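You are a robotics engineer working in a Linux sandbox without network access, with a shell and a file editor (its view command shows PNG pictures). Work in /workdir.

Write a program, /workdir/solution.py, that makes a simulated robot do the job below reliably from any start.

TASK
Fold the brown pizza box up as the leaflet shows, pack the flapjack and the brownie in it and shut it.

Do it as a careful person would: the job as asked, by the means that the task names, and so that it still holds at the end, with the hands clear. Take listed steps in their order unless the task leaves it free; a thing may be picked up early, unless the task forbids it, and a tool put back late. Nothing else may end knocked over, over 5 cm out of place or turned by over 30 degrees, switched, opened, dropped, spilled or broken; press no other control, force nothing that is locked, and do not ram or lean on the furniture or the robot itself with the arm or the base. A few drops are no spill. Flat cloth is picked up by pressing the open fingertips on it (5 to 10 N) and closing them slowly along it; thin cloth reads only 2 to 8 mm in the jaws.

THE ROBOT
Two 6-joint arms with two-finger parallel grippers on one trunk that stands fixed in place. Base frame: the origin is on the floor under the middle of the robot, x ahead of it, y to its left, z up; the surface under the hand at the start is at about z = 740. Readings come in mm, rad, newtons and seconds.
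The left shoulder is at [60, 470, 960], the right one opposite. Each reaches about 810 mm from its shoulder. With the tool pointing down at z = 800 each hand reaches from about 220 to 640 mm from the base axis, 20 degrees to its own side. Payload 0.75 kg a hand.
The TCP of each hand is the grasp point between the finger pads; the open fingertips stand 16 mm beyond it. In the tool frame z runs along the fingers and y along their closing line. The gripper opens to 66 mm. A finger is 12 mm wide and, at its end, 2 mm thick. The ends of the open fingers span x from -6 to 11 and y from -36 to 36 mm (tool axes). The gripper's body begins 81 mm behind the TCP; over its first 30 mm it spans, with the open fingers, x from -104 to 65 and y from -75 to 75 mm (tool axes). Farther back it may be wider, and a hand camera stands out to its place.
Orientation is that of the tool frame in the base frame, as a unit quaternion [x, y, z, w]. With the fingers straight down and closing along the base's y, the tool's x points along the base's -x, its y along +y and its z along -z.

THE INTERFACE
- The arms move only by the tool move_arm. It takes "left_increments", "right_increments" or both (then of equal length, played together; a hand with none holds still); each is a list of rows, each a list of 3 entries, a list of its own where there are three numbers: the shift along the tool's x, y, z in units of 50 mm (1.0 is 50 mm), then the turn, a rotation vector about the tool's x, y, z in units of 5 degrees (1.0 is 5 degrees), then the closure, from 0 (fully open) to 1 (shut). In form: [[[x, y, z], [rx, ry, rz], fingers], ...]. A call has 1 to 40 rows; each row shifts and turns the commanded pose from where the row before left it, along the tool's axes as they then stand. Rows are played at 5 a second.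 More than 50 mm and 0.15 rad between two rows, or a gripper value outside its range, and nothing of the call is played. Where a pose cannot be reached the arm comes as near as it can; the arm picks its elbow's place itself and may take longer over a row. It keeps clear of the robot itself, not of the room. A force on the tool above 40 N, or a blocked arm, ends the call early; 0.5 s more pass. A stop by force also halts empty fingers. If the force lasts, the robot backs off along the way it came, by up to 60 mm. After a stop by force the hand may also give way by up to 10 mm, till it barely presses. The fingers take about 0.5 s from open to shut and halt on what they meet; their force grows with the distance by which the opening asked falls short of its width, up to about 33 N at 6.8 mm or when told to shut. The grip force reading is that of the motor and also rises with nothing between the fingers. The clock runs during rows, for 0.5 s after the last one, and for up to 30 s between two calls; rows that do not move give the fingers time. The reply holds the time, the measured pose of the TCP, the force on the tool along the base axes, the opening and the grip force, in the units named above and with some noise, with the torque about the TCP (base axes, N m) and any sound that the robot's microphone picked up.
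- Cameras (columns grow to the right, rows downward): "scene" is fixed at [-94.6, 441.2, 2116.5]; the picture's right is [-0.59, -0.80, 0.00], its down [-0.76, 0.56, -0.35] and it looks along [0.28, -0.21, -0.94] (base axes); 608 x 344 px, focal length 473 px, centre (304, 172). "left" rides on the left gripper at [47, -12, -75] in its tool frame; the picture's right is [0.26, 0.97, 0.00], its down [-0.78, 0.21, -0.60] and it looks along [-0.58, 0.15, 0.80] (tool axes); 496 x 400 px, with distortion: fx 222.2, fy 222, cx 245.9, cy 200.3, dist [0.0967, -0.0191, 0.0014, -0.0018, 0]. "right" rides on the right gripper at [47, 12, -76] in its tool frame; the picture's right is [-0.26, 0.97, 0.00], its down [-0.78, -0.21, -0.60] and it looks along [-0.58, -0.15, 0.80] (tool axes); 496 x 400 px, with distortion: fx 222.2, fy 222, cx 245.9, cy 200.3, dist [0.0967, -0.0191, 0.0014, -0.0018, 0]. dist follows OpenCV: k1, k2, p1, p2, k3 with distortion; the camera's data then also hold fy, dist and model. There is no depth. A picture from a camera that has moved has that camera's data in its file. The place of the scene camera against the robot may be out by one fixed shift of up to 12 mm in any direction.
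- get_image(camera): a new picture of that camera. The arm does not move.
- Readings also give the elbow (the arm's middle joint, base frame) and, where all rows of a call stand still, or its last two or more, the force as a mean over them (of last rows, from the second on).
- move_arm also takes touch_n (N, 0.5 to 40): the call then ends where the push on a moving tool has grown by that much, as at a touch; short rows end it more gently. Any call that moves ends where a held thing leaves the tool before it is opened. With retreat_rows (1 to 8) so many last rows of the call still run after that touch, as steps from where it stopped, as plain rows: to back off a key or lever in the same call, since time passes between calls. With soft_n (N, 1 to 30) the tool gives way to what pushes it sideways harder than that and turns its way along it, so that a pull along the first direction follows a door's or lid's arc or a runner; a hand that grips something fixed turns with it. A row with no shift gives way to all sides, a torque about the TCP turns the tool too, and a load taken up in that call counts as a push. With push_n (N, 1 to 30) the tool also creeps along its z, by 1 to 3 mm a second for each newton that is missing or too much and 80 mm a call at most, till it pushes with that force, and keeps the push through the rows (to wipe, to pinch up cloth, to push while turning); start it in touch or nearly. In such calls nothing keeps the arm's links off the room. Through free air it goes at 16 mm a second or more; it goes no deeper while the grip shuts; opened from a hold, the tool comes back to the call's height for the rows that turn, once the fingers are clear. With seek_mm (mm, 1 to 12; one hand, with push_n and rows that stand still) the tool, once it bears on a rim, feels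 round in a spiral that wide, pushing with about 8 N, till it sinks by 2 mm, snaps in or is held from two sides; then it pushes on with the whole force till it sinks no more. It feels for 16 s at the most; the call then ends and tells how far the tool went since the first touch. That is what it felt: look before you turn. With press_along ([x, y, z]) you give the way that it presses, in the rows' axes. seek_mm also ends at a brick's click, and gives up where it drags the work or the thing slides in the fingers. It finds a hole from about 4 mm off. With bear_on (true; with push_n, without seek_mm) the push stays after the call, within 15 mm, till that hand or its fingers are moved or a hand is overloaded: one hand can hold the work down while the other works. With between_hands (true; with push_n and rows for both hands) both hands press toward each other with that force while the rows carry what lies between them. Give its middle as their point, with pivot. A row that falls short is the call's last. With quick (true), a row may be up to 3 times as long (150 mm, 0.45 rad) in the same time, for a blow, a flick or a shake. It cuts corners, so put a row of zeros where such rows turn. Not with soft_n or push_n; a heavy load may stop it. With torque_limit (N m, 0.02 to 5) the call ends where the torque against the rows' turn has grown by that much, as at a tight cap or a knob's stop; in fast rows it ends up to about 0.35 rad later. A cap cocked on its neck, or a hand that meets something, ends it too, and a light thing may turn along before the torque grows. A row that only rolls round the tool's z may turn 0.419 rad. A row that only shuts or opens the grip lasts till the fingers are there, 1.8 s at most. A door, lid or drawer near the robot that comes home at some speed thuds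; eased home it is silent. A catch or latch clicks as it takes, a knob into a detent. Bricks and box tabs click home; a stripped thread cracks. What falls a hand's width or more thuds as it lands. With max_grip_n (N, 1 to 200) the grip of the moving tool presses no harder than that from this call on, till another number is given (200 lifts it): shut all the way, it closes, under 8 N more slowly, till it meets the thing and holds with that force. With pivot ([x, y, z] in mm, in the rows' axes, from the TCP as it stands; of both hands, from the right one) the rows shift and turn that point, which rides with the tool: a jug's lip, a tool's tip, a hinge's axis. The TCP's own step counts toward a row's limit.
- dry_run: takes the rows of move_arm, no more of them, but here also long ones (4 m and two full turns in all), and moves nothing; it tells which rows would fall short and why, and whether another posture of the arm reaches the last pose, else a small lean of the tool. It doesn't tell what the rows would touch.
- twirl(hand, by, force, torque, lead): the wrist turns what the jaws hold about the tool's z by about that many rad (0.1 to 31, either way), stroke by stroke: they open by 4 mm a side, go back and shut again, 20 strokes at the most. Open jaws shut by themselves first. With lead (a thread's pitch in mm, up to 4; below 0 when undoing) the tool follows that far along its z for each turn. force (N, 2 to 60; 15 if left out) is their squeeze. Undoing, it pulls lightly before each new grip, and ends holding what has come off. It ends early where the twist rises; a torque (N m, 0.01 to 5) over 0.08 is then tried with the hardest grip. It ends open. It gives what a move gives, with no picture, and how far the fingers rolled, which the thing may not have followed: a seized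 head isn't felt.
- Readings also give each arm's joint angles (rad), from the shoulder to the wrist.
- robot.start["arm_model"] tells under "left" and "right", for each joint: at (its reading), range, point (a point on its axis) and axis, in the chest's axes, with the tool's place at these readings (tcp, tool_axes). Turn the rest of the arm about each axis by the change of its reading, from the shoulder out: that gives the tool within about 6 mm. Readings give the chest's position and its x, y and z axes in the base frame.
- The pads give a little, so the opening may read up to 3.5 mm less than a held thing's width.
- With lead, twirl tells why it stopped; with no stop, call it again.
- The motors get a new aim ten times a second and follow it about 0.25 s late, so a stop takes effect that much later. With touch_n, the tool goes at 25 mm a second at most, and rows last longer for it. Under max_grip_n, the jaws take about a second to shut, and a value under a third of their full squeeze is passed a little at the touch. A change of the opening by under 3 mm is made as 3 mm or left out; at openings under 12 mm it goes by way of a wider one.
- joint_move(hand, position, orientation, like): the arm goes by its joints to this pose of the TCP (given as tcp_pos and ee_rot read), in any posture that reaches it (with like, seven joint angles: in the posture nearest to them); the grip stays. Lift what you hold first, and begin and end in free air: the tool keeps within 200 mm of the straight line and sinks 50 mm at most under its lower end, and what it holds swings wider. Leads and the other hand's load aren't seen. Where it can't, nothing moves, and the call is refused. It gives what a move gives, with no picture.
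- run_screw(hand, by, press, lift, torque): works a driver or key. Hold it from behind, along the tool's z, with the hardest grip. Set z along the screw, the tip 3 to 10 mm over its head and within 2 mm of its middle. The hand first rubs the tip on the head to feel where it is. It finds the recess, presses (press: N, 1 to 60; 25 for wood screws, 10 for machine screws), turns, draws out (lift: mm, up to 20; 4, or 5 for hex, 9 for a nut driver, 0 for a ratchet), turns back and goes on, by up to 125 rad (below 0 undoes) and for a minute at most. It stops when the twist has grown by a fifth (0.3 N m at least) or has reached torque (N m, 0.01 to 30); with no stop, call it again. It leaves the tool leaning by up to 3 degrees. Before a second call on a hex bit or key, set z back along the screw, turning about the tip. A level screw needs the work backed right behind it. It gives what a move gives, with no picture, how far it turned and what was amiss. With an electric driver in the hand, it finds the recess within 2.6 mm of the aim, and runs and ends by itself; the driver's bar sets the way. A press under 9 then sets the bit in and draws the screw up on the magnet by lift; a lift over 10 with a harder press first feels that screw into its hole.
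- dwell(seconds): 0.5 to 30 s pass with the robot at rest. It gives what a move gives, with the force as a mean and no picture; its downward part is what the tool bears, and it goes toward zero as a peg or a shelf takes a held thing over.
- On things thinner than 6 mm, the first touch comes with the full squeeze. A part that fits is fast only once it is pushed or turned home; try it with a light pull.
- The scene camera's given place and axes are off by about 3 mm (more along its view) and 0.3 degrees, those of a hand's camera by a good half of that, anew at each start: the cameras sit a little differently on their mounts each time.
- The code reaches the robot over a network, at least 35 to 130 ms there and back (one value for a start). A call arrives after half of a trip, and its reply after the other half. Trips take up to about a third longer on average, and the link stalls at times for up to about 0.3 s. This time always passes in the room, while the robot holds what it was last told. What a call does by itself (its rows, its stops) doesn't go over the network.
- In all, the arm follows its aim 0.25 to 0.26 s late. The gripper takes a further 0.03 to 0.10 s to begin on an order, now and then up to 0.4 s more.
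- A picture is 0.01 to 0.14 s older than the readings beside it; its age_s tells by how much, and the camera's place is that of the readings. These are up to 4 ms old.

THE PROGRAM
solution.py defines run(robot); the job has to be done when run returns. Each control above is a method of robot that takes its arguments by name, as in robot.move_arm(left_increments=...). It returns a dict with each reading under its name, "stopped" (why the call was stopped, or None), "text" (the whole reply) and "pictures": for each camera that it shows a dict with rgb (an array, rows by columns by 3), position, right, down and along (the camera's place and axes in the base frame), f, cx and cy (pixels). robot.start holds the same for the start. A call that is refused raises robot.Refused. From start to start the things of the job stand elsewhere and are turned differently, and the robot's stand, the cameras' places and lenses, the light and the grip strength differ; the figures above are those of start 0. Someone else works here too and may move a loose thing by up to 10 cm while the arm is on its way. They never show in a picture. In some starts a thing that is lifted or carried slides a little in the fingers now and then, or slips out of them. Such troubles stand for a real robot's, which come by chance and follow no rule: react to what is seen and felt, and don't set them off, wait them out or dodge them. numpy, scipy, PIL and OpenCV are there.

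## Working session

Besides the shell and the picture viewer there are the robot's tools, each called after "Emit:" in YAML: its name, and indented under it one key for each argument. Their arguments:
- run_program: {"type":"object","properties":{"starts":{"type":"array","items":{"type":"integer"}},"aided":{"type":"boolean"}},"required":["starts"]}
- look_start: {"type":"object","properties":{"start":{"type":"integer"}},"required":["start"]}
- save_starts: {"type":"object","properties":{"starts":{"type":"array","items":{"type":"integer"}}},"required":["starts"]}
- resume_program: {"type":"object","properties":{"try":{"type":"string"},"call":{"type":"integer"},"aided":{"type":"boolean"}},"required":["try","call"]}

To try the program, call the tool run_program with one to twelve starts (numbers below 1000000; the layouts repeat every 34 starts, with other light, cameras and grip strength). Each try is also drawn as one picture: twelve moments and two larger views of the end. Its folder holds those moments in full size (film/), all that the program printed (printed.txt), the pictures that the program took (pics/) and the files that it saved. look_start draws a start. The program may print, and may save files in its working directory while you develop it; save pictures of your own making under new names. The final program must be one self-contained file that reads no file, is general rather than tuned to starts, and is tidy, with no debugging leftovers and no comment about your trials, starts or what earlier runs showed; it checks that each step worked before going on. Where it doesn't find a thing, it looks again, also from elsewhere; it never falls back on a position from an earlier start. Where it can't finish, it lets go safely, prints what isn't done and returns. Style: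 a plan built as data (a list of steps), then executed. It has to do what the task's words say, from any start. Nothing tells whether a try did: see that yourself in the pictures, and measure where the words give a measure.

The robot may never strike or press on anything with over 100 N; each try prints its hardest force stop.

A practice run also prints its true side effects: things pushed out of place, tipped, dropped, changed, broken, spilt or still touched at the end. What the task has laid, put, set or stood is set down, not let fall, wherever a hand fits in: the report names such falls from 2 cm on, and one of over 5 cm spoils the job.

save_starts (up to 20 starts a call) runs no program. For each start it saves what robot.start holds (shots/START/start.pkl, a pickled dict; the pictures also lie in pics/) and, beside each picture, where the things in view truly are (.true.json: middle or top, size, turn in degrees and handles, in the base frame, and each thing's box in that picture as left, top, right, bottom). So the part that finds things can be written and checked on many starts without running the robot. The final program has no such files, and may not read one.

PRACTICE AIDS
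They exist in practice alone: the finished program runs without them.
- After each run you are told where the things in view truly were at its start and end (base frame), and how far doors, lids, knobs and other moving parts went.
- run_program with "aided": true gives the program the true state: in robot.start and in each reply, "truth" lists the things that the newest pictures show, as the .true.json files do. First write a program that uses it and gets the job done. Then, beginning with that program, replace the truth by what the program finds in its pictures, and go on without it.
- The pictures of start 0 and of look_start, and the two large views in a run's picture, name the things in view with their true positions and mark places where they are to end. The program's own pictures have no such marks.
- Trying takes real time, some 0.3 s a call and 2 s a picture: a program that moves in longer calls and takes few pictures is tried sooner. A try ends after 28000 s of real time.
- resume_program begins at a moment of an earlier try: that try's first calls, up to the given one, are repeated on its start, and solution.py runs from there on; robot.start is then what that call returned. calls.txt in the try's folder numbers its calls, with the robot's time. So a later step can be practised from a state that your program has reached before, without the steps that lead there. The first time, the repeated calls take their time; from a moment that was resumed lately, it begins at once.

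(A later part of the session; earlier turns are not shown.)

```bash
cd /workdir && cat src/f_*.py src/g_*.py
```

```text
# ---------------------------------------------------------------- sharing a step out between the hands

ENOUGH = 25.0                          # room to spare beyond this counts no more


@dataclass
class Role:
    """One manner in which a hand can do its part of a step: named beats, each a list of waypoints."""
    beats: dict                        # in the box's frame
    cost: float = 0
    elsewhere: dict = field(default_factory=dict)      # beats in the base frame


class Part:
    """All roles for one part of a step, boiled down to key poses."""

    def __init__(self, roles, obstacles):
        self.roles = list(roles)
        self.keys, last = [], None     # (beat, index)
        for beat, ways in self.roles[0].beats.items():
            for k, way in enumerate(ways):
                if last is None or k == len(ways) - 1 or norm(to_vector(inv(last) @ way.pose)) > 30:
                    self.keys.append((beat, k))
                    last = way.pose
        self.gaps = [self.roles[0].beats[beat][k].gap for beat, k in self.keys]
        ways = [[role.beats[beat][k] for beat, k in self.keys] for role in self.roles]
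        balls = placed(np.array([[way.pose for way in row] for row in ways]), np.array(list(map(hand_balls, self.gaps))))
        poses = np.array([[shift(*np.divide(way.load, STIFFNESS)) @ way.pose for way in row] for row in ways])
        room = np.minimum(apart(balls, obstacles).min((1, 2)) + 6, (balls @ [0, 0, 1, -1])[..., UPPER_HAND].min((1, 2)))
        fit = room > 0
        self.roles = [role for role, good in zip(self.roles, fit) if good]
        self.poses, self.balls, self.room = poses[fit], balls[fit], np.minimum(2 * room[fit], ENOUGH)
        self.costs = np.array([role.cost for role in self.roles])

    def fitness(self, arm, room, pose):
        """For each role, its postures and how much the arm has to spare in it with the box at that pose."""
        q, slack = arm.solve(pose @ self.poses)
        spare = np.minimum(slack.min(1), self.room)
        spare[abs(np.diff(q, axis=1)).max((1, 2)) > 120] = -1
        able = spare > 0
        if able.any():
            near = room.clearance(placed(pose, self.balls[able].reshape(-1, 4))).reshape(able.sum(), -1)
            spare[able] = np.minimum(spare[able], near.min(1))
        return q, spare

    def moments(self, other, order):
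        """Pairs of own and other keys: the one hand moves while the other stands where it last stopped."""
        times = [[order.index(beat) for beat, _ in part.keys] for part in (self, other)]
        pairs = [(i, np.searchsorted(times[1], t) - 1) for i, t in enumerate(times[0]) if times[1][0] < t < times[1][-1]]
        pairs += [(np.searchsorted(times[0], t) - 1, j) for j, t in enumerate(times[1]) if times[0][0] < t < times[0][-1]]
        return pairs


@dataclass
class Cast:
    """Which arm takes the leading role, and the roles of the other arm."""
    spare: float
    arm: Arm
    roles: list


class Casting:
    """Finds the best cast of a step for any place of the box."""

    def __init__(self, rig, step, angles):
        self.rig = rig
        leading, *helping = step.parts(angles)
        course = [angles | change for change in step.course]
        self.lead = Part(leading, raised_balls(course, without=step.touched))
        self.helps = [Part(roles, raised_balls(course, without=touched)) for roles, touched in helping]
        self.moments = [self.lead.moments(part, step.order) for part in self.helps]
        self.between = [np.min([[apart(part.balls[:, j], balls[i]).min(1) for balls in self.lead.balls]
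                                for i, j in moments], 0) - 10 for part, moments in zip(self.helps, self.moments)]
        self.reach = {arm: np.array([self.reach_elsewhere(arm, role) for role in self.lead.roles]) for arm in rig.arms}

    def reach_elsewhere(self, arm, role):
        poses = np.array([way.pose for ways in role.elsewhere.values() for way in ways]).reshape(-1, 4, 4)
        room = self.rig.room.clearance(placed(poses, hand_balls(OPEN)))
        return min(arm.solve(poses)[1].min(initial=ENOUGH), room.min(initial=ENOUGH))

    def best(self, place):
        pose, room, best = on_table(*place), self.rig.room, Cast(0, None, [])
        for arm in self.rig.arms:
            q, spare = self.lead.fitness(arm, room, pose)
            spare = np.minimum(spare, self.reach[arm]) - self.lead.costs
            if spare.max() <= best.spare:
                continue
            helps = [part.fitness(self.rig.other(arm), room, pose) for part in self.helps]
            for k in np.argsort(-spare)[:8]:
                if spare[k] <= best.spare:
                    break
                chosen = [self.partner(n, arm, k, q[k], *fit, best.spare) for n, fit in enumerate(helps)]
                total = min([spare[k]] + [score for score, _ in chosen])
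                if total > best.spare:
                    best = Cast(total, arm, [self.lead.roles[k]] + [role for _, role in chosen])
        return best

    def partner(self, n, arm, k, lead_q, q, spare, least):
        """The role for a helping part that goes best with the leading role k, and its score."""
        part, other, best = self.helps[n], self.rig.other(arm), (least, None)
        own, theirs = np.array(self.moments[n]).T
        bound = np.minimum(spare, self.between[n][k]) - part.costs
        tries = [j for j in np.argsort(-bound)[:12] if bound[j] > least]
        if tries:
            lead = arm.balls(lead_q[own], OPEN)
            for j, balls in zip(tries, other.balls(q[tries][:, theirs], 0)):
                if bound[j] > best[0]:
                    near = min(min(apart(a[ARM], b).min(), apart(b[ARM], a).min()) for a, b in zip(lead, balls))
                    best = max(best, (min(bound[j], near - 15), part.roles[j]), key=lambda pair: pair[0])
        return best


def raised_balls(course, without=()):
    """Balls along the panels that stand up at some time, in the box's frame."""
    balls = np.vstack([BOX.balls(BOX.state(angles), without) for angles in course]) - [0, 0, TABLE, 0]
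    return np.vstack([balls[balls[:, 2] > 12], [0, 0, -1e3, 0]])


class Hand:
    """An arm at work in a role."""

    def __init__(self, rig, arm, role):
        self.rig, self.arm, self.role = rig, arm, role
        self.frame = rig.room.box.pose

    def come(self, beat, look=True):
        """Go to where the beat begins and take a fresh look at the box from there."""
        box, first = self.rig.room.box, self.role.beats[beat][0]
        self.rig.travel_to(self.arm, box.pose @ first.pose, first.gap)
        if look:
            self.rig.confirm(self.arm, box)
        self.frame = box.pose

    def play(self, beat, braced_by=None):
        self.follow(self.role.beats[beat], braced_by)

    def follow(self, ways, braced_by=None):
        """A hand that holds the box meanwhile leans against the push."""
        rows = {self.arm: [], **({braced_by.arm: []} if braced_by else {})}
        for way in ways:
            own = self.arm.rows([way.within(self.frame)])
            rows[self.arm] += own
            if braced_by:
                holder = braced_by.arm
                rows[holder] += holder.brace(np.r_[-.6 * self.arm.load[:2], holder.load[2]], len(own))
        self.rig.play(rows)

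    @property
    def lag(self):
        """From where the fingers were meant to be to where they are, in the box's axes."""
        return self.frame[:3, :3].T @ (self.arm.tip - self.arm.forward(self.arm.goal))[:3, 3]

    def feel(self, beat, direction, braced_by=None):
        """Play a beat that ends against something, and shift the role to where that was met."""
        self.play(beat, braced_by)
        off = self.lag @ direction
        self.frame = self.frame @ shift(*off * direction)
        return off


# ---------------------------------------------------------------- the steps

SIDES = {'right': 1, 'left': -1}
FRONT = ('front wall', 'wall top', 'inner wall')
FRONT_EARS = ('right front ear', 'left front ear')
WALLS = ('right wall', 'left wall')
LID = ('back wall', 'lid', 'flap', 'right wing', 'left wing')
SPRING_BACK = .585                     # a crease that is held for SETTING seconds keeps this share of its angle
SETTING = 7
HOVER = 100.0
UP = np.array([0, 0, 1.])


def leaning(lean, side, flip):
    """Fingers down, leaning toward x and toward y; the jaws close along x."""
    return turn('y', -lean) @ turn('x', side) @ pointing(0, 0, 90 * flip)


def rear_tip(hand, gap):
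    """The lowest corner of the rear finger of a leaning hand, in the hand's own frame."""
    return shift(-5 * np.sign(round(hand[2, 0], 1)), -np.sign(hand[0, 1]) * gap / 2)


def on_arc(angle, radius, height=0.0):
    """x and z of a point on a panel that is folded up by the angle, in the frame of its crease."""
    return -radius * cos(angle), height + radius * sin(angle)


def push(angle, inward, onward):
    """A force on a panel that is folded up by the angle: toward its crease, and round it."""
    return inward * cos(angle) + onward * sin(angle), 0, onward * cos(angle) - inward * sin(angle)


def within(pose, **beats):
    return {beat: [way.within(pose) for way in ways] for beat, ways in beats.items()}


def pressing(spots, force):
    """Roles that hold the box down with shut fingers on one of the spots."""
    for spot, azimuth, tilt, roll in itertools.product(spots, range(0, 360, 45), (15, 33, 50), range(0, 360, 90)):
        above, near, on = (shift(*spot, z) @ pointing(azimuth, tilt, roll) for z in (HOVER, CARD + 9, CARD))
        yield Role({'hold': [Way(above, 0), Way(near, 0), Way(on, 0, (0, 0, -3), pace=3), Way(on, 0, (0, 0, -force / 2)),
                             Way(on, 0, (0, 0, -force), rest=1)],
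                    'let go': [Way(on, 0, (0, 0, -force / 3)), Way(near, 0, pace=5), Way(above, 0)]}, cost=tilt / 20)


def pinch(angles, panel, side, u, v, tilt, flip):
    """The hand astride an upright panel at a point of the blank; a tilt above zero points it toward the lid."""
    part = shift(z=-TABLE) @ BOX.parts(BOX.state(angles))[BOX.names.index(panel)]
    return part @ shift(side * u, v, CARD / 2) @ turn('z', 90 + side * (90 - tilt)) @ turn('y', 90) @ turn('z', 90 * flip)


def wall_grips(angles, places, tilts):
    """Poses astride the side walls that stand."""
    for (name, side), v, tilt, flip in itertools.product(SIDES.items(), places, tilts, (1, -1)):
        if angles.get(f'{name} wall', 0) > 70:
            yield pinch(angles, f'{name} wall', side, 86.5 + 32 + abs(tilt) / 8, v, tilt, flip)


def taking(pose, gap=44):
    return [Way(shift(z=65) @ pose, gap), Way(pose, gap), Way(pose, 0, rest=3)]


def leaving(pose, gap=30):
    return [Way(pose, gap, rest=2), Way(shift(z=65) @ pose, gap)]


def check_pinch(hand):
    if not 1 < hand.arm.width < 6:
        raise Trouble(f'the {hand.arm.name} hand has no card in it')


class Step:
    title = ''
    order = ()                         # of the beats of all its parts
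    touched = ()                       # the panels that the leading hand may touch
    course = [{}]                      # angles that the box goes through; the last are the result
    mishaps = []                       # angles that it may be left with instead
    supports = np.zeros((0, 2))        # points in the box's frame that need the table under them
    focus = (0, 0)                     # the point from above which the result shows

    def parts(self, angles):
        """The roles for the leading hand; then for each part of the other hand its roles and what they touch."""
        raise NotImplementedError

    def perform(self, rig, *hands):
        raise NotImplementedError

    def done(self, rig):
        raise NotImplementedError


class Crease(Step):
    """Lift a flat panel by its edge, and bend it so far over that it springs back to the angle wanted."""
    order = ('hold', 'touch', 'push', 'flick', 'reach', 'bend', 'back', 'let go')

    def __init__(self, panel, length, angle, least, carried=()):
        self.title, self.panel, self.length = f'fold up the {panel}', panel, length
        self.angle, self.least, self.peak, self.reached = angle, least, angle / SPRING_BACK, None
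        self.touched, self.crease = (panel, *carried), BOX.panels[panel].crease
        self.course = [{panel: a} for a in (60, 120, self.peak)] + [{panel: angle} | dict.fromkeys(carried, -20)]
        self.mishaps = [{panel: a} | dict.fromkeys(carried, 0) for a in (0, 20, 40, 65)]
        self.supports = apply(self.crease, np.array([[-length - 10, 0, 0], [100, 0, 0]]))[:, :2]
        self.focus = self.supports[1]

    def parts(self, angles):
        spots = apply(self.crease, with_column(grid([100, 125], [-25, 25]), 0))[:, :2]
        return [(self.lifting(angles.get(self.panel, 0), side, flip) for side in (-35, -25, -15, 15, 25, 35)
                 for flip in (1, -1)), (pressing(spots, 26), ())]

    def lifting(self, start, side, flip):
        hand, edge, radius = leaning(9, side, flip), self.length, self.length - 12

        def at(x, z, gap=OPEN, **more):
            return Way(shift(x, 0, z) @ hand @ inv(rear_tip(hand, gap)), gap, **more)

        def on_face(angle, force, gap=22, **more):
            return at(*on_arc(angle - atan(CARD / 2, radius), radius, CARD / 2), gap, load=push(angle, 0, force), **more)

        outside, rest = -edge - 11, self.peak * SPRING_BACK
        if start < 10:
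            beats = dict(
                touch=[at(outside, HOVER - 10), at(outside, 12), at(outside, 0, load=(0, 0, -8), pace=4, rest=1)],
                push=[at(outside + 2, 0, load=(0, 0, -2)), at(-edge, 0, load=(0, 0, -2), pace=3),
                      at(-edge, 0, load=push(0, 9, 0)), at(-edge, 0, load=push(0, 18, 0), rest=1)],
                flick=[at(*on_arc(a, edge), load=push(a, 18, min(4, a / 3) + 1.5)) for a in np.linspace(0, 50, 9)[1:]])
        else:
            arc = [(a, edge - a / 4) for a in (3, 15, 30, 45) if a > min(start - 22, 40)]
            beats = dict(reach=[at(outside, HOVER - 10), at(outside, on_arc(*arc[0])[1])]
                         + [at(*on_arc(a, r), load=push(a, 0, 3), pace=6) for a, r in arc])
        return Role(within(
            self.crease, **beats,
            bend=[on_face(58, 4, OPEN, pace=5), on_face(86, 4, rest=1)]
            + [on_face(a, 4, pace=8) for a in np.linspace(86, self.peak - 12, 7)[1:]] + [on_face(self.peak, 4, pace=4, rest=1)],
            back=[on_face(a, 0) for a in np.linspace(self.peak, rest, 6)[1:]]
            + [on_face(rest - 24, 0, 44), at(on_arc(rest - 24, radius)[0], HOVER - 10, 44)]), cost=abs(abs(side) - 22) / 6)

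    def finger(self, hand):
        """At what angle about the crease the rear fingertip is, and how far from the crease."""
        tip = inv(hand.frame @ self.crease) @ hand.arm.tip
        x, _, z = (tip @ rear_tip(tip, hand.arm.gap))[:3, 3] - [0, 0, CARD / 2]
        return atan(z, -x) + atan(CARD / 2, np.hypot(x, z)), np.hypot(x, z)

    def perform(self, rig, hand, holder):
        holder.come('hold')
        holder.feel('hold', UP)
        if 'flick' in hand.role.beats:
            hand.come('touch')
            hand.feel('touch', UP)
            if hand.feel('push', self.crease[:3, 0], holder) > 9:
                raise Trouble('the finger rode over the edge')
            hand.play('flick', holder)
            if self.finger(hand)[1] < self.length - 9:
                raise Trouble('the finger slipped off the edge')
        else:
            hand.come('reach')
            hand.play('reach', holder)
        hand.play('bend', holder)
        for force in range(8, 25, 4):
            if self.finger(hand)[0] > self.peak - 1.5:
                break
            load = self.crease[:3, :3] @ push(self.peak, 0, force)
            hand.follow([replace(hand.role.beats['bend'][-1], load=load)], holder)
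        rig.wait(SETTING)
        self.reached = self.finger(hand)[0]
        hand.play('back', holder)
        holder.play('let go')

    def done(self, rig):
        angle = rig.room.box.angles[self.panel]
        if self.reached and self.angle / 2 < angle < self.least:
            self.peak = min(self.reached + (self.angle - angle) / SPRING_BACK, self.peak + 8, 168)
        self.reached = None
        return angle >= self.least


class Ear(Step):
    """Pinch an ear from above and twist it in."""
    order = ('hold', 'take', 'twist', 'back', 'let go')

    def __init__(self, side, end):
        self.panel, self.side, self.end = f'{side} {end} ear', SIDES[side], 1 if end == 'back' else -1
        self.title, self.touched, self.twisted = f'fold in the {self.panel}', (self.panel,), False
        self.course = [{self.panel: a} for a in (138, 80)]
        self.mishaps = [{self.panel: a} for a in (-30, 0, 30)]

    def parts(self, angles):
        spots = grid([-45 * self.side], [-180, -40, 40, 130])
        return [(self.twisting(angles, tilt, flip) for tilt in (-15, 0, 15) for flip in (1, -1)), (pressing(spots, 15), ())]

    def twisting(self, angles, tilt, flip):
        def at(angle):
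            return pinch(angles | {self.panel: angle}, self.panel, self.side, 86.5 + 30, self.end * (88.3 + 40),
                         tilt, flip)

        start = angles[self.panel]
        return Role({'take': taking(at(start), 52),
                     'twist': [Way(at(a), 0) for a in np.linspace(start, 138, 16)[1:]],
                     'back': [Way(at(a), 0) for a in np.linspace(138, 80, 6)[1:]] + leaving(at(80))}, abs(tilt) / 2)

    def perform(self, rig, hand, holder):
        holder.come('hold')
        holder.feel('hold', UP)
        hand.come('take')
        hand.play('take')
        check_pinch(hand)
        hand.play('twist')
        rig.wait(SETTING)
        check_pinch(hand)
        self.twisted = True
        hand.play('back')
        holder.play('let go')

    def done(self, rig):
        return self.twisted and rig.room.box.angles[self.panel] > 55


class RaiseFront(Step):
    """Tip the box up by a side wall, put a finger under the front and fold that up at its lowest crease."""
    title = 'fold up the front wall'
    order = ('take', 'tip', 'under', 'lower', 'hold', 'fold', 'back', 'let go')
    touched = FRONT
    course = [{'front wall': a} for a in (20, 92, 48)]
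    mishaps = [{'front wall': a} for a in (0, 15, 30)]
    supports = np.array([[0, -150.]])
    focus = (0, -40)

    def parts(self, angles):
        return [(self.folding(side, flip) for side in (-30, -15, 0, 15, 30) for flip in (1, -1)),
                (map(self.tipping, wall_grips(angles, (-20, 10, 40), (-40, -20, 0))), WALLS),
                (pressing(grid([-25, 25], [0, 35]), 20), ())]

    @staticmethod
    def tipping(grip):
        lid_end = shift(y=372)
        return Role({'take': taking(grip), 'tip': [Way(lid_end @ turn('x', -4.5) @ inv(lid_end) @ grip, 0, pace=6)],
                     'lower': [Way(shift(z=2) @ grip, 0, pace=6)] + leaving(shift(z=2) @ grip, 44)})

    @staticmethod
    def folding(side, flip):
        def at(x, z, lean, **more):
            hand = leaning(lean, side, flip)
            return Way(shift(x, 0, z) @ hand @ inv(rear_tip(hand, OPEN)), **more)

        return Role(within(
            BOX.panels['front wall'].crease,
            under=[at(-175, 60, 50), at(-165, 8, 50), at(-100, 8, 50, pace=10), at(-95, 18, 50, pace=10)],
            fold=[at(*on_arc(a, r), lean, pace=10)
                  for a, r, lean in ((25, 95, 45), (45, 92, 35), (60, 90, 25), (75, 90, 15), (92, 90, 10))],
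            back=[at(*on_arc(a, r), 10) for a, r in ((70, 90), (45, 105), (42, 150))] + [at(-130, 140, 10)]),
            cost=abs(side) / 8)

    def perform(self, rig, hand, lifter, holder):
        hand.come('under')
        lifter.come('take')
        lifter.play('take')
        check_pinch(lifter)
        lifter.play('tip')
        check_pinch(lifter)
        hand.play('under')
        lifter.play('lower')
        holder.come('hold', look=False)
        holder.feel('hold', UP)
        hand.play('fold')
        rig.wait(3)
        hand.play('back')
        holder.play('let go')

    def done(self, rig):
        return rig.room.box.angles['front wall'] > 36


class RollFront(Step):
    """Roll the inner wall over the front ears, then squeeze and rock it till its tabs click into the base."""
    title = 'roll the inner wall over and lock it'
    order = ('hold', 'roll', 'clasp', 'let go', 'squeeze', 'rock', 'leave')
    touched = FRONT + FRONT_EARS
    course = [dict(zip(FRONT, (90, 80, 100))) | dict.fromkeys(FRONT_EARS + WALLS, 90)]
    mishaps = [dict(zip(FRONT, angles)) for angles in ((48, 0, 0), (52, 30, 15), (52, 54, 32), (55, 50, 60))]
    focus = (0, -40)
    clicked = False

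    def parts(self, angles):
        return [(self.rolling(side, flip) for side in (-20, -10, 0, 10, 20) for flip in (1, -1)),
                (pressing(grid([-25, 25], [35, 70]), 20), ())]

    @staticmethod
    def rolling(side, flip):
        def ahead(x, z, lean, load=(0, 0, 0), pace=8):
            return Way(shift(x, 0, z) @ leaning(lean, side, flip) @ shift(y=-flip * OPEN / 2), OPEN, load, pace)

        def astride(x, z, lean, gap, **more):
            return Way(shift(x, 0, z) @ leaning(lean, side, flip), gap, **more)

        over = [ahead(*on_arc(90 + a, 24, 58.6), 25 if a < 30 else 15, np.add(push(90 + a, 0, 6), (2, 0, 0)))
                for a in range(20, 121, 20)]
        return Role(within(
            BOX.panels['front wall'].crease,
            roll=[ahead(-110, 140, 25), ahead(-95, 70, 25, pace=20), ahead(-50, 75, 25, (2, 0, 0)),
                  ahead(-3, 82.6, 25, (4, 0, 0)), *over, ahead(28, 36, 8, (0, 0, -4)), ahead(28, 28, 4, (0, 0, -3))],
            clasp=[astride(8, 24, 0, 40, rest=1), astride(13, 26, 0, 29, rest=1)],
            squeeze=[astride(7, 24, -15, 29, pace=3), astride(7, 24, -15, 0, load=(0, 0, -4), rest=3)],
            rock=[astride(x, 24, lean, 0, load=(0, 0, -4), rest=2)
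                  for lean, x in ((-10, 5), (-5, 4), (0, 3.5), (4, 3.5), (-5, 3), (-12, 1))],
            leave=[astride(3.5, 24, 0, 0)] + leaving(astride(3.5, 24, 0, 0).pose, 26)), cost=abs(side) / 4)

    def perform(self, rig, hand, holder):
        holder.come('hold')
        holder.feel('hold', UP)
        hand.come('roll')
        rig.heard = ''
        hand.play('roll', holder)
        hand.play('clasp', holder)
        holder.play('let go')
        rig.room.box.expect_angles(self.course[-1], 5)
        rig.go_home(holder.arm)
        hand.play('squeeze')
        for _ in range(4):
            hand.play('rock')
            if 'click' in rig.heard:
                self.clicked = True
                break
        hand.play('leave')

    def done(self, rig):
        return rig.room.box.angles['front wall'] > 80


def on_lid(back_wall, lid, along, off=0.0):
    """The point so far along the lid from its crease and so far off its outer face."""
    pose = (shift(0, 91.5, CARD / 2) @ turn('x', back_wall) @ shift(y=57) @ turn('x', lid)
            @ shift(0, along, -CARD / 2 - off))
    return shift(*pose[:3, 3])


class Shut(Step):
    """One hand pushes the lid up and over; the other curls the flap in behind the front wall and presses the lid home."""
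    title = 'shut the lid'
    order = ('take', 'start', 'raise', 'free', 'lower', 'catch', 'block', 'tuck', 'press', 'off', 'leave')
    touched = LID
    course = [{'back wall': b, 'lid': a} for b, a in ((30, 5), (60, 10), (90, 20), (90, 45))] + [
        {'back wall': 89, 'lid': 92, 'flap': 87, 'right back ear': 90, 'left back ear': 90}]
    mishaps = [{'back wall': b, 'lid': a} for b, a in ((0, 0), (15, 2), (45, 10), (50, 30), (85, 45), (85, 65), (88, 78))]

    def parts(self, angles):
        return [(self.pushing(angles['flap'], side, roll) for side in range(-40, 41, 10) for roll in range(0, 360, 45)),
                (map(self.steadying, wall_grips(angles, (-45, -30), (45, 55))), WALLS + LID),
                ((self.tucking(side, flip) for side in (-20, -10, 0, 10, 20) for flip in (1, -1)), LID)]

    @staticmethod
    def steadying(grip):
        back = grip @ shift(z=-90)
        return Role({'take': [Way(back, 30), Way(grip, 30), Way(grip, 0, (0, 0, -2), rest=3)],
                     'free': [Way(grip, 26, rest=2), Way(back, 26)]})

    @staticmethod
    def pushing(flap, side, roll):
        def at(point, tilt, **more):
            return Way(point @ turn('x', -tilt) @ turn('y', side) @ pointing(-90, 0, roll), 0, **more)

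        def under_flap(angle):
            point = shift(0, 91.5, CARD / 2) @ turn('x', angle) @ shift(y=230.5) @ turn('x', flap) @ shift(0, 22, -5)
            return at(shift(*point[:3, 3]), 55, pace=12)

        return Role({
            'start': [at(shift(0, 390, HOVER), 55), at(shift(0, 380, 16), 55), *map(under_flap, range(0, 41, 8))],
            'raise': [*map(under_flap, (30, 20, 10)), at(shift(0, 360, 17), 55), at(shift(0, 295, 17), 55, pace=12)]
            + [at(on_lid(*pose), tilt, pace=12)
               for *pose, tilt in ((40, 8, 145, 60), (80, 14, 135, 55), (90, 20, 130, 50), (90, 42, 128, 45))],
            'lower': [at(on_lid(90, 52, 110), 50, pace=8), at(on_lid(90, 62, 95), 55, pace=8)],
            'block': [at(on_lid(90, 62, 80, 20), 55), at(shift(0, 125, 100), 50), at(shift(0, 125, 45), 35),
                      at(shift(0, 96, 45), 30, pace=10)],
            'leave': [at(shift(0, 125, 45), 30), at(shift(0, 135, HOVER + 20), 30)]}, cost=abs(side) / 8)

    @staticmethod
    def tucking(side, flip):
        def at(short, tilt, gap, onward=0, down=0):
            upper = on_lid(90, 90 - short, 143.5)
            return Way(upper @ turn('z', 90) @ leaning(tilt, side, flip) @ shift(y=-flip * gap / 2), gap,
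                       (0, onward, -down), pace=8)

        first = at(38, 30, OPEN)
        return Role({
            'catch': [Way(shift(0, -90, 50) @ first.pose), replace(first, pace=20), at(25, 30, OPEN, 0, 2)],
            'tuck': [at(24, 33, 52, 2, 2), at(22, 35, 39, 3, 3), at(16, 41, 39, 3, 3), at(12, 44, 39, 3, 3),
                     at(12, 25, 50, 0, 3), at(11, 12, OPEN, 0, 3)],
            'press': [at(5, 10, OPEN, 0, 4), at(0, 10, OPEN, 0, 6)],
            'off': [at(3, 10, OPEN), replace(at(28, 10, OPEN), pace=20)]}, cost=abs(side) / 4)

    def perform(self, rig, pusher, steadier, tucker):
        steadier.come('take')
        steadier.play('take')
        check_pinch(steadier)
        pusher.come('start')
        pusher.play('start')
        rig.wait(4)
        pusher.play('raise')
        rig.wait(4)
        steadier.play('free')
        pusher.play('lower')
        rig.room.box.expect_angles({'back wall': 90, 'lid': 66}, 5)
        tucker.come('catch', look=False)
        tucker.play('catch')
        pusher.play('block')
        tucker.play('tuck', pusher)
        tucker.play('press', pusher)
        rig.wait(8)
        tucker.play('off')
        pusher.play('leave')

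    def done(self, rig):
        angles = rig.room.box.angles
        return angles['back wall'] + angles['lid'] > 175


def bar_grips():
    """Poses across a bar, in its own frame, and what each costs."""
    for along, tilt, roll in itertools.product((-20, 0, 20), range(-50, 51, 10), (0, 180)):
        yield shift(0, along, 4 + 5 * sin(abs(tilt))) @ pointing(90, tilt, roll), abs(tilt) / 12 + abs(along) / 5


class Pack(Step):
    """Lay a bar across the base of the box."""
    order = ('put', 'leave')

    def __init__(self, bar, v):
        self.title, self.bar, self.slot = 'pack a bar', bar, shift(0, v, CARD) @ turn('z', 90)

    def parts(self, angles):
        return [(self.packing(grip, cost, about) for grip, cost in bar_grips() for about in (0, 180))]

    def packing(self, grip, cost, about):
        put, pick = self.slot @ turn('z', about) @ grip, self.bar.pose @ grip
        return Role({'put': [Way(shift(z=75) @ put, 0), Way(put, 0)], 'leave': [Way(shift(z=75) @ put, 58)]}, cost,
                    {'pick': [Way(shift(z=50) @ pick), Way(pick)]})


def folding_steps():
    """The leaflet's steps, up to the open box."""
    return ([Crease(f'{side} wall', 57.7, 89, 85, [f'{side} front ear', f'{side} back ear']) for side in SIDES]
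            + [Ear(side, end) for end in ('front', 'back') for side in SIDES]
            + [RaiseFront(), RollFront()]
            + [Crease(f'{side} wing', 50, 91, 86) for side in SIDES] + [Crease('flap', 50, 62, 45)])
```

```bash
cd /workdir && cat src/h_*.py src/i_*.py src/j_*.py; cat dev/off.py dev/exp.py dev/util.py dev/lg.sh py
```

```text
# ---------------------------------------------------------------- where the box has to lie

SPACING = np.array([20, 30, 8.])       # of the places that are weighed: x, y, yaw
SWING = np.array([1, 1, 4.])           # mm that a change of x, y and yaw counts as
LEAST_SPARE = 2.0


def thinned(balls, cell):
    return balls[np.unique(np.round(balls[:, :3] / cell), axis=0, return_index=True)[1]]


def box_room(room, course, places, supports=np.zeros((0, 2))):
    """How much room the box has at each of the places, while it goes through these angles."""
    poses = on_table(*places.T)
    spare = room.support(apply(poses, with_column(grid([-66, 66], [-70, 130]), 0))).min(1)
    spare = np.minimum(spare, room.support(apply(poses, with_column(supports, 0))).min(1, initial=np.inf))
    balls = thinned(np.vstack([BOX.balls(BOX.state(angles)) for angles in course]) - [0, 0, TABLE, 0], 16)
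    for some in np.array_split(np.flatnonzero(spare > 0), len(places) // 500 + 1):
        world = placed(poses[some], balls)
        spare[some] = np.minimum(spare[some], room.clearance(world, low=balls[:, 2] < 25).min(1))
    return spare


class Stations:
    """Weighs the places on the table for each step, and picks a row of them that takes few moves of the box."""

    def __init__(self, rig):
        self.rig, self.known = rig, {}
        axes = [np.arange(240, 750, SPACING[0]), np.arange(-360, 421, SPACING[1]),
                rig.room.box.state[2] + np.arange(-88, 89, SPACING[2])]
        self.places, self.shape = grid(*axes), tuple(map(len, axes))

    def spare(self, step, angles, places):
        casting = Casting(self.rig, step, angles)
        room = box_room(self.rig.room, [angles | change for change in step.course], places, step.supports)
        return np.array([min(spare, casting.best(place).spare) if spare > 0 else 0 for place, spare in zip(places, room)])

    def weighed(self, step, angles):
        """The places that are free before the step, in numbered regions, and what each has to spare for the step."""
        key = step, isinstance(step, Pack) and tuple(np.round(step.bar.state / 10))
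            free = box_room(self.rig.room, [angles], self.places) > 3
            regions = ndimage.label(free.reshape(self.shape), np.ones((3, 3, 3)))[0].ravel()
            spare = np.zeros(len(free))
            spare[free] = self.spare(step, angles, self.places[free])
            self.known[key] = regions, spare

    def choose(self, steps):
        """A place for each of the steps."""
        here, angles = self.rig.room.box.state[:3], self.rig.room.box.angles
        places = np.vstack([self.places, here])
        reached, total, history = np.array([len(self.places)]), np.zeros(1), []
        for step in steps:
            regions, spare = self.weighed(step, angles)
            regions = np.r_[regions, regions[self.nearest_free(regions, here)]]
            spare = np.r_[spare, self.spare(step, angles, here[None]) if reached[-1] == len(self.places) else 0]
            able = np.flatnonzero(spare >= LEAST_SPARE)
            far = cdist(places[able] * SWING, places[reached] * SWING)
            moving = np.where((regions[able, None] == regions[reached]) & (able[:, None] < len(self.places)),
                              3 + far / 150, np.inf)
            costs = total + np.where(far < 1e-6, 0, moving)
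            if not np.isfinite(costs).any():
                raise Trouble(f'no place on the table to {step.title}')
            history.append((able, costs.argmin(1)))
            reached, total = able, costs.min(1) + np.maximum(16 - spare[able], 0) ** 2 / 20
            angles = angles | step.course[-1]
        k, row = total.argmin(), []
        for able, before in reversed(history):
            row.insert(0, places[able[k]])
            k = before[k]
        return row

    def nearest_free(self, regions, place):
        return np.where(regions > 0, norm((self.places - place) * SWING, axis=1), np.inf).argmin()

    def path(self, step, angles, start, end):
        """Places that lead from one place to another, in straight stretches."""
        regions = self.weighed(step, angles)[0]
        free = self.places[regions > 0]
        pairs = cKDTree(free / SPACING).query_pairs(1.8, output_type='ndarray').T
        links = coo_matrix((norm((free[pairs[0]] - free[pairs[1]]) * SWING, axis=1), pairs), (len(free),) * 2)
        k, last = (norm((free - place) * SWING, axis=1).argmin() for place in (start, end))
        toward, corners = dijkstra(links, False, last, return_predecessors=True)[1], []
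        while k >= 0:
            corners.append(free[k])
            k = toward[k]
        corners, path = corners + [end], [start]
        while corners:
            least = min(3, box_room(self.rig.room, [angles], path[-1][None])[0] - 1)
            for k in reversed(range(len(corners))):
                line = np.linspace(path[-1], corners[k], int(norm((corners[k] - path[-1]) * SWING) / 15) + 2)[1:]
                if box_room(self.rig.room, [angles], line).min() > least:
                    break
            path, corners = path + list(line), corners[k + 1:]


# ---------------------------------------------------------------- keeping track of the things

ASIDE = [(0, 0), (-130, 0), (0, 130), (0, -130)]       # where to look from, one after another
WORK_MIDDLE = np.array([400, 100, TABLE])


def varied(postures, count, start):
    """So many postures that differ as much as can be, in a handy order."""
    weight = np.array([2, 2, 2, 1, 1.5, .7])
    chosen = [postures[norm(postures - start, axis=1).argmin()]]
    while len(chosen) < count:
        chosen.append(postures[cdist(postures * weight, np.array(chosen) * weight).min(1).argmax()])
    tours = [[chosen[0], *rest] for rest in itertools.permutations(chosen[1:])]
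    return min(tours, key=lambda tour: norm(np.diff(tour, axis=0), axis=1).sum())


def look_around(rig, target, count):
    """Views of the target, so many from each hand."""
    views = []
    for arm in rig.arms:
        for far in range(380, 700, 50):
            postures = rig.viewpoints(arm, target, [far, far + 60], [0, 15, 28, 40, 50])
            if len(postures) > 60:
                break
        for q in varied(postures, count, arm.goal) if len(postures) else []:
            with suppress(Trouble):
                rig.travel(arm, q, OPEN)
                views.append(rig.look(arm))
        rig.go_home(arm)
    return views


def survey(rig):
    """Find the blank, calibrate both arms on it, and find the leaflet and the bars."""
    room, pictures = rig.room, rig.robot.start['pictures']
    first = [View(pictures['scene'])] + [View(pictures[arm.name], arm) for arm in rig.arms]
    for arm in sorted(rig.arms, key=lambda arm: -arm.tip[2, 3]):
        rig.go_home(arm)
    for attempt in range(3):
        scene = rig.look()
        views = look_around(rig, WORK_MIDDLE, 2) if attempt else first
        room.box = find_box([scene] + views, {}, np.arange(-180, 180, 6.), LOOSE)
        if room.box:
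            views = look_around(rig, apply(room.box.pose, np.array([[0, 20, 0]]))[0], 6)
            if calibrate(rig.arms, views, room.box):
                room.leaflet = find_leaflet(table_map([scene] + views))
                if room.leaflet is not None:
                    break
    else:
        raise Trouble('the blank and the leaflet were not both found')
    rig.wait(.5)
    for arm in rig.arms:
        arm.sync()
    room.bars = seek_bars(rig, [scene] + views, 2)


def seek_bars(rig, views, count):
    """So many bars that lie outside the box. Looks along the table till it has them."""
    for along in (-400, -150, 100, 350, None):
        bars = find_bars(views, rig.room, count)
        if len(bars) == count:
            return bars
        if along is not None:
            views = views + [rig.look_over(apply(rig.room.leaflet, np.array([[-230, along, 0]]))[0], height=400)]
    raise Trouble('a bar was not found')


def seek_box(rig, guesses):
    """Find the box anew, folded as in one of the guesses."""
    box = rig.room.box
    for aside in ASIDE:
        views = [rig.look(), rig.look_over(apply(box.pose, np.array([[0, 60, 0]]))[0], aside, 450)]
        for guess in guesses:
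            found = find_box(views, box.angles | guess, box.state[2] + np.arange(-60, 61, 6.), TIGHT)
            if found:
                box.expect_place(found.state[:3], 8, 3)
                return
    raise Trouble('the box was not found')


def inspect(rig, guesses, focus=(0, 0)):
    """Find out by looking where the box lies, which guess about its angles holds, and how large they are."""
    box = rig.room.box
    for attempt in range(2):
        beliefs, scores = [], np.zeros(len(guesses))
        for guess in guesses:
            belief = Thing(BOX, box.state[:3])
            belief.loosen(10, 3)
            belief.expect_angles({name: angle for name, angle in box.angles.items() if abs(angle) > 3}, 3)
            belief.expect_angles(guess, 12)
            beliefs.append(belief)
        for aside in ASIDE[:3]:
            view = rig.look_over(apply(box.pose, np.array([[*focus, 0]]))[0], aside)
            fits = [fit_outline(view, BOX, belief.state, belief.cov, TIGHT, WIDE[2:]) for belief in beliefs]
            if max(fit.share for fit in fits) < .6:
                continue
            for belief, fit in zip(beliefs, fits):
                belief.state, belief.cov = fit.state, fit.cov
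            scores += [2 * fit.hits - fit.due for fit in fits]
            best = beliefs[scores.argmax()]
            rivals = [score for score, belief in zip(scores, beliefs) if abs(belief.state - best.state).max() > 25]
            if scores.max() > max(rivals, default=0) + 10:
                break
        if scores.max() > 0:
            box.state, box.cov = best.state, best.cov
            return
        if attempt == 0:
            seek_box(rig, guesses)
    raise Trouble('the box does not look as it should')


# ---------------------------------------------------------------- moving the box


class Slide(Step):
    """Take the box by a side wall, or press on the flat blank with both fingertips, and slide it along a path."""
    order = ('take', 'leave')
    touched = WALLS

    def parts(self, angles):
        grips = list(wall_grips(angles, (-45, 0, 45), (-40, -20, 0, 20, 40)))
        return [map(self.pinching, grips) if grips else self.dragging()]

    @staticmethod
    def pinching(grip):
        return Role({'take': taking(grip) + [Way(shift(z=2) @ grip, 0)], 'leave': leaving(grip)},
                    cost=4 * (1 + grip[2, 2]) * 5 + abs(grip[1, 3]) / 20)

    @staticmethod
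    def dragging():
        for v, azimuth, tilt, roll in itertools.product((-35, 35, 235), range(0, 360, 30), (15, 30, 45), (0, 180)):
            above, near, on = (shift(0, v, z + 5 * sin(tilt)) @ pointing(azimuth, tilt, roll) for z in (70, CARD + 9, CARD))
            yield Role({'take': [Way(above), Way(near), Way(on, load=(0, 0, -3), pace=3), Way(on, load=(0, 0, -14), rest=1)],
                        'leave': [Way(on), Way(near, pace=5), Way(above)]}, cost=abs(tilt - 30) / 6 + v / 60)

    def leg(self, rig, path):
        """The hand and the role that get farthest along the path, and how far."""
        part, options = Casting(rig, self, rig.room.box.angles).lead, []
        for arm in rig.arms:
            q, spare = map(np.array, zip(*(part.fitness(arm, rig.room, on_table(*place)) for place in path)))
            spare[1:][abs(np.diff(q, axis=0)).max((2, 3)) > 60] = -1
            spare = np.minimum.accumulate(spare)
            for role, own in zip(part.roles, spare.T):
                count = (own > 3).sum()
                options.append((count, min(own[count - 1], 15) - role.cost, arm, role))
        count, _, arm, role = max(options, key=lambda option: option[:2])
        if count < 2:
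            raise Trouble('no hand can move the box')
        return Hand(rig, arm, role), count

    def along(self, rig, path):
        box = rig.room.box
        hand, count = self.leg(rig, path)
        hand.come('take')
        held = hand.role.beats['take'][-1]
        if held.gap:
            hand.feel('take', UP)
        else:
            hand.play('take')
            check_pinch(hand)
        held = held.within(inv(box.pose) @ hand.frame)
        ways = []
        for before, place in zip(path, path[1:count]):
            way = held.within(on_table(*place))
            heading = unit((way.pose - on_table(*before) @ held.pose)[:3, 3])
            ways.append(replace(way, load=way.load - .3 * way.load[2] * heading, pace=16))
        rig.go(hand.arm, ways)
        hand.frame = on_table(*path[count - 1]) @ inv(box.pose) @ hand.frame
        box.expect_place(path[count - 1], 10, 3)
        hand.play('leave')
"""offline helpers"""
import sys,time,pickle,glob,json;sys.path.insert(0,'/workdir/dev')
import util,flatfit
from lib import *
np.set_printoptions(precision=1,suppress=True,linewidth=200)
class R: pass
def true_place(i): return place_of(flatfit.true_box(list(util.truth(i%34).values())))
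def load(run):
    r=R();r.start=pickle.load(open(run+'/start.pkl','rb'));rig=Rig(r);arms={a.name:a for a in rig.arms}
    return rig,[View(p,arms.get(n)) for p,n,q in pickle.load(open(run+'/views.pkl','rb'))]
def overlay(view,shape,state,pose=None,s=1):
    pose=view.pose if pose is None else pose
    im=cv2.resize(view.rgb.astype(np.uint8)[:,:,::-1],None,fx=s,fy=s,interpolation=cv2.INTER_CUBIC)
    pts,owner,out,tg=match_outline(view,shape,state,pose,3)
    u=view.project(apply(shape.parts(state)[owner],pts[:,None])[:,0],pose)
    for p,t in zip(u,tg):
        ok=np.isfinite(t[0]) and norm(t-p)<1.3
        cv2.circle(im,(int((p[0]+.5)*s),int((p[1]+.5)*s)),1 if s>1 else 0,(0,255,0) if ok else (0,0,255),-1)
    return im
def mont(ims,cols,out='/tmp/m.png'):
    H=max(i.shape[0] for i in ims);W=max(i.shape[1] for i in ims);M=np.zeros((-(-len(ims)//cols)*H,cols*W,3),np.uint8)
    for k,im in enumerate(ims): M[k//cols*H:k//cols*H+im.shape[0],k%cols*W:k%cols*W+im.shape[1]]=im
    cv2.imwrite(out,M)
def loadcal(run):
    rig,views=load(run);c,p=pickle.load(open(run+'/cal.pkl','rb'))
    for a,(o,cam,s) in zip(rig.arms,c): a.offset,a.camera,a.seat=o,cam,s
    rig.room.box=Thing(BOX,p);return rig,views
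RUNS=sorted(r[:-8] for r in glob.glob('runs/04[56]_start*/cal.pkl'))
def loadroom(run):
    rig,views=loadcal(run);l,e,b,bars=pickle.load(open(run+'/room.pkl','rb'));rig.room.leaflet=l;rig.room.bars=[Thing(BAR,p) for p in bars];return rig,views
def truthrig(i):
    r=R();r.start=util.start(i);rig=Rig(r);l,b,bars=pickle.load(open('/workdir/dev/rooms.pkl','rb'))[i]
    rig.room.leaflet=l;rig.room.box=Thing(BOX,b);rig.room.bars=[Thing(BAR,p) for p in bars]
    for a in rig.arms: a.q=a.goal=rig.home(a);a.tip=a.forward(a.q)
    return rig
REF={'':(0,0),'right side':(86.5,0),'left side':(-86.5,0),'back wall':(0,91.5),'front wall':(0,-91.5)}
SHORT={'right side':'RS','left side':'LS','back wall':'BW','front wall':'FW','inner wall':'IW','wall top':'WT','lid':'LID','right back ear':'rbe','left back ear':'lbe','right front ear':'rfe','left front ear':'lfe','lid flap':'FL','right lid wing':'rw','left lid wing':'lw'}
def true_frame(truth):
    t={x['name'][16:]:x for x in truth if x['name'].startswith('brown pizza box')}
    A=np.array([REF[k] for k in REF if k in t]);B=np.array([t[k].get('pivot',t[k]['centre'])[:2] for k in REF if k in t])
    if len(A)<2: return T(np.r_[t['']['centre'][:2],740],rotv([0,0,np.radians(t['']['yaw'])]))
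    a=A-A.mean(0);b=B-B.mean(0);ang=np.arctan2((a[:,0]*b[:,1]-a[:,1]*b[:,0]).sum(),(a*b).sum());R=rotv([0,0,ang])
    return T(np.r_[B.mean(0)-R[:2,:2]@A.mean(0),740],R)
def state(truth):
    t={x['name'][16:]:x for x in truth if x['name'].startswith('brown pizza box')}
    b=t.get('');return (f"box{b['centre']} yaw{b['yaw']} tilt{b['tilt']} " if b else '')+' '.join(f"{SHORT[k]}={t[k]['now']:.0f}" for k in SHORT if k in t and abs(t[k]['now'])>.5)
CAL12={'left':[-27,21,-30,24,72,5,15,1,-71,7,1,-5],'right':[-14,5,1,13,21,13,-5,15,-9,-1,-1,13]}
def cal12(rig):
    for a in(rig.L,rig.R):
        x=np.array(CAL12[a.name])/1e3;a.off=x[:6];a.fix=T(x[6:9]*100,rotv(x[9:12]));a.goal=a.tip();a.cmd=a.command(a.q);a.grip=float(a.width<30)
def aim(az,tilt,push):
    "fingers toward az by tilt; tool +y as near to the push azimuth as can be"
    d=orient(az,tilt)[:,2];n=np.array([np.cos(np.radians(push)),np.sin(np.radians(push)),0]);h=np.cross([0,0,1],n)
    y=np.cross(h,d);y*=np.sign(y@n)/np.linalg.norm(y);return np.array([np.cross(y,d),y,d]).T
def ang(truth,name):
    return next((x['now'] for x in truth if x['name']=='brown pizza box '+name),None)
import json,glob,pickle,numpy as np,cv2
def truth(i):
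    T={}
    for f in glob.glob(f'/workdir/shots/{i}/pics/*.true.json'):
        for t in json.load(open(f))['things']: T[t['name']]=t
    return T
def start(i): return pickle.load(open(f'/workdir/shots/{i}/start.pkl','rb'))
def loadpic(f):
    p=json.load(open(f[:-4]+'.json')); p={k:(np.array(v) if isinstance(v,list) else v) for k,v in p.items()}
    p['rgb']=cv2.imread(f)[:,:,::-1].copy(); return p
def proj(p,X):
    d=np.asarray(X,float)-p['position']
    x=d@p['right'];y=d@p['down'];z=d@p['along']
    x=x/z;y=y/z
    if 'dist' in p:
        k1,k2,p1,p2,k3=p['dist'];r2=x*x+y*y;q=1+k1*r2+k2*r2*r2
        x,y=x*q+2*p1*x*y+p2*(r2+2*x*x),y*q+p1*(r2+2*y*y)+2*p2*x*y
    return np.stack([x*p['f']+p['cx'],y*p.get('fy',p['f'])+p['cy']],-1)
def boxpose(i):
    T=truth(i);b=T['brown pizza box'];return np.array(b['centre'][:2]),np.radians(b['yaw'])
#!/bin/bash
cd /workdir; d=$(ls -d runs/* | tail -1); cat $d/log.txt | sed 's/  */ /g' | sed 's/ [rl][bf]e=\(79\|8[0-9]\|9[01]\)//g' | cut -c1-${1:-160}; head -12 $d/printed.txt | cut -c1-200; tail -1 $d/calls.txt
#!/bin/bash
cd /workdir; PYTHONPATH=/workdir/dev:$PYTHONPATH exec python3 "$@"
```

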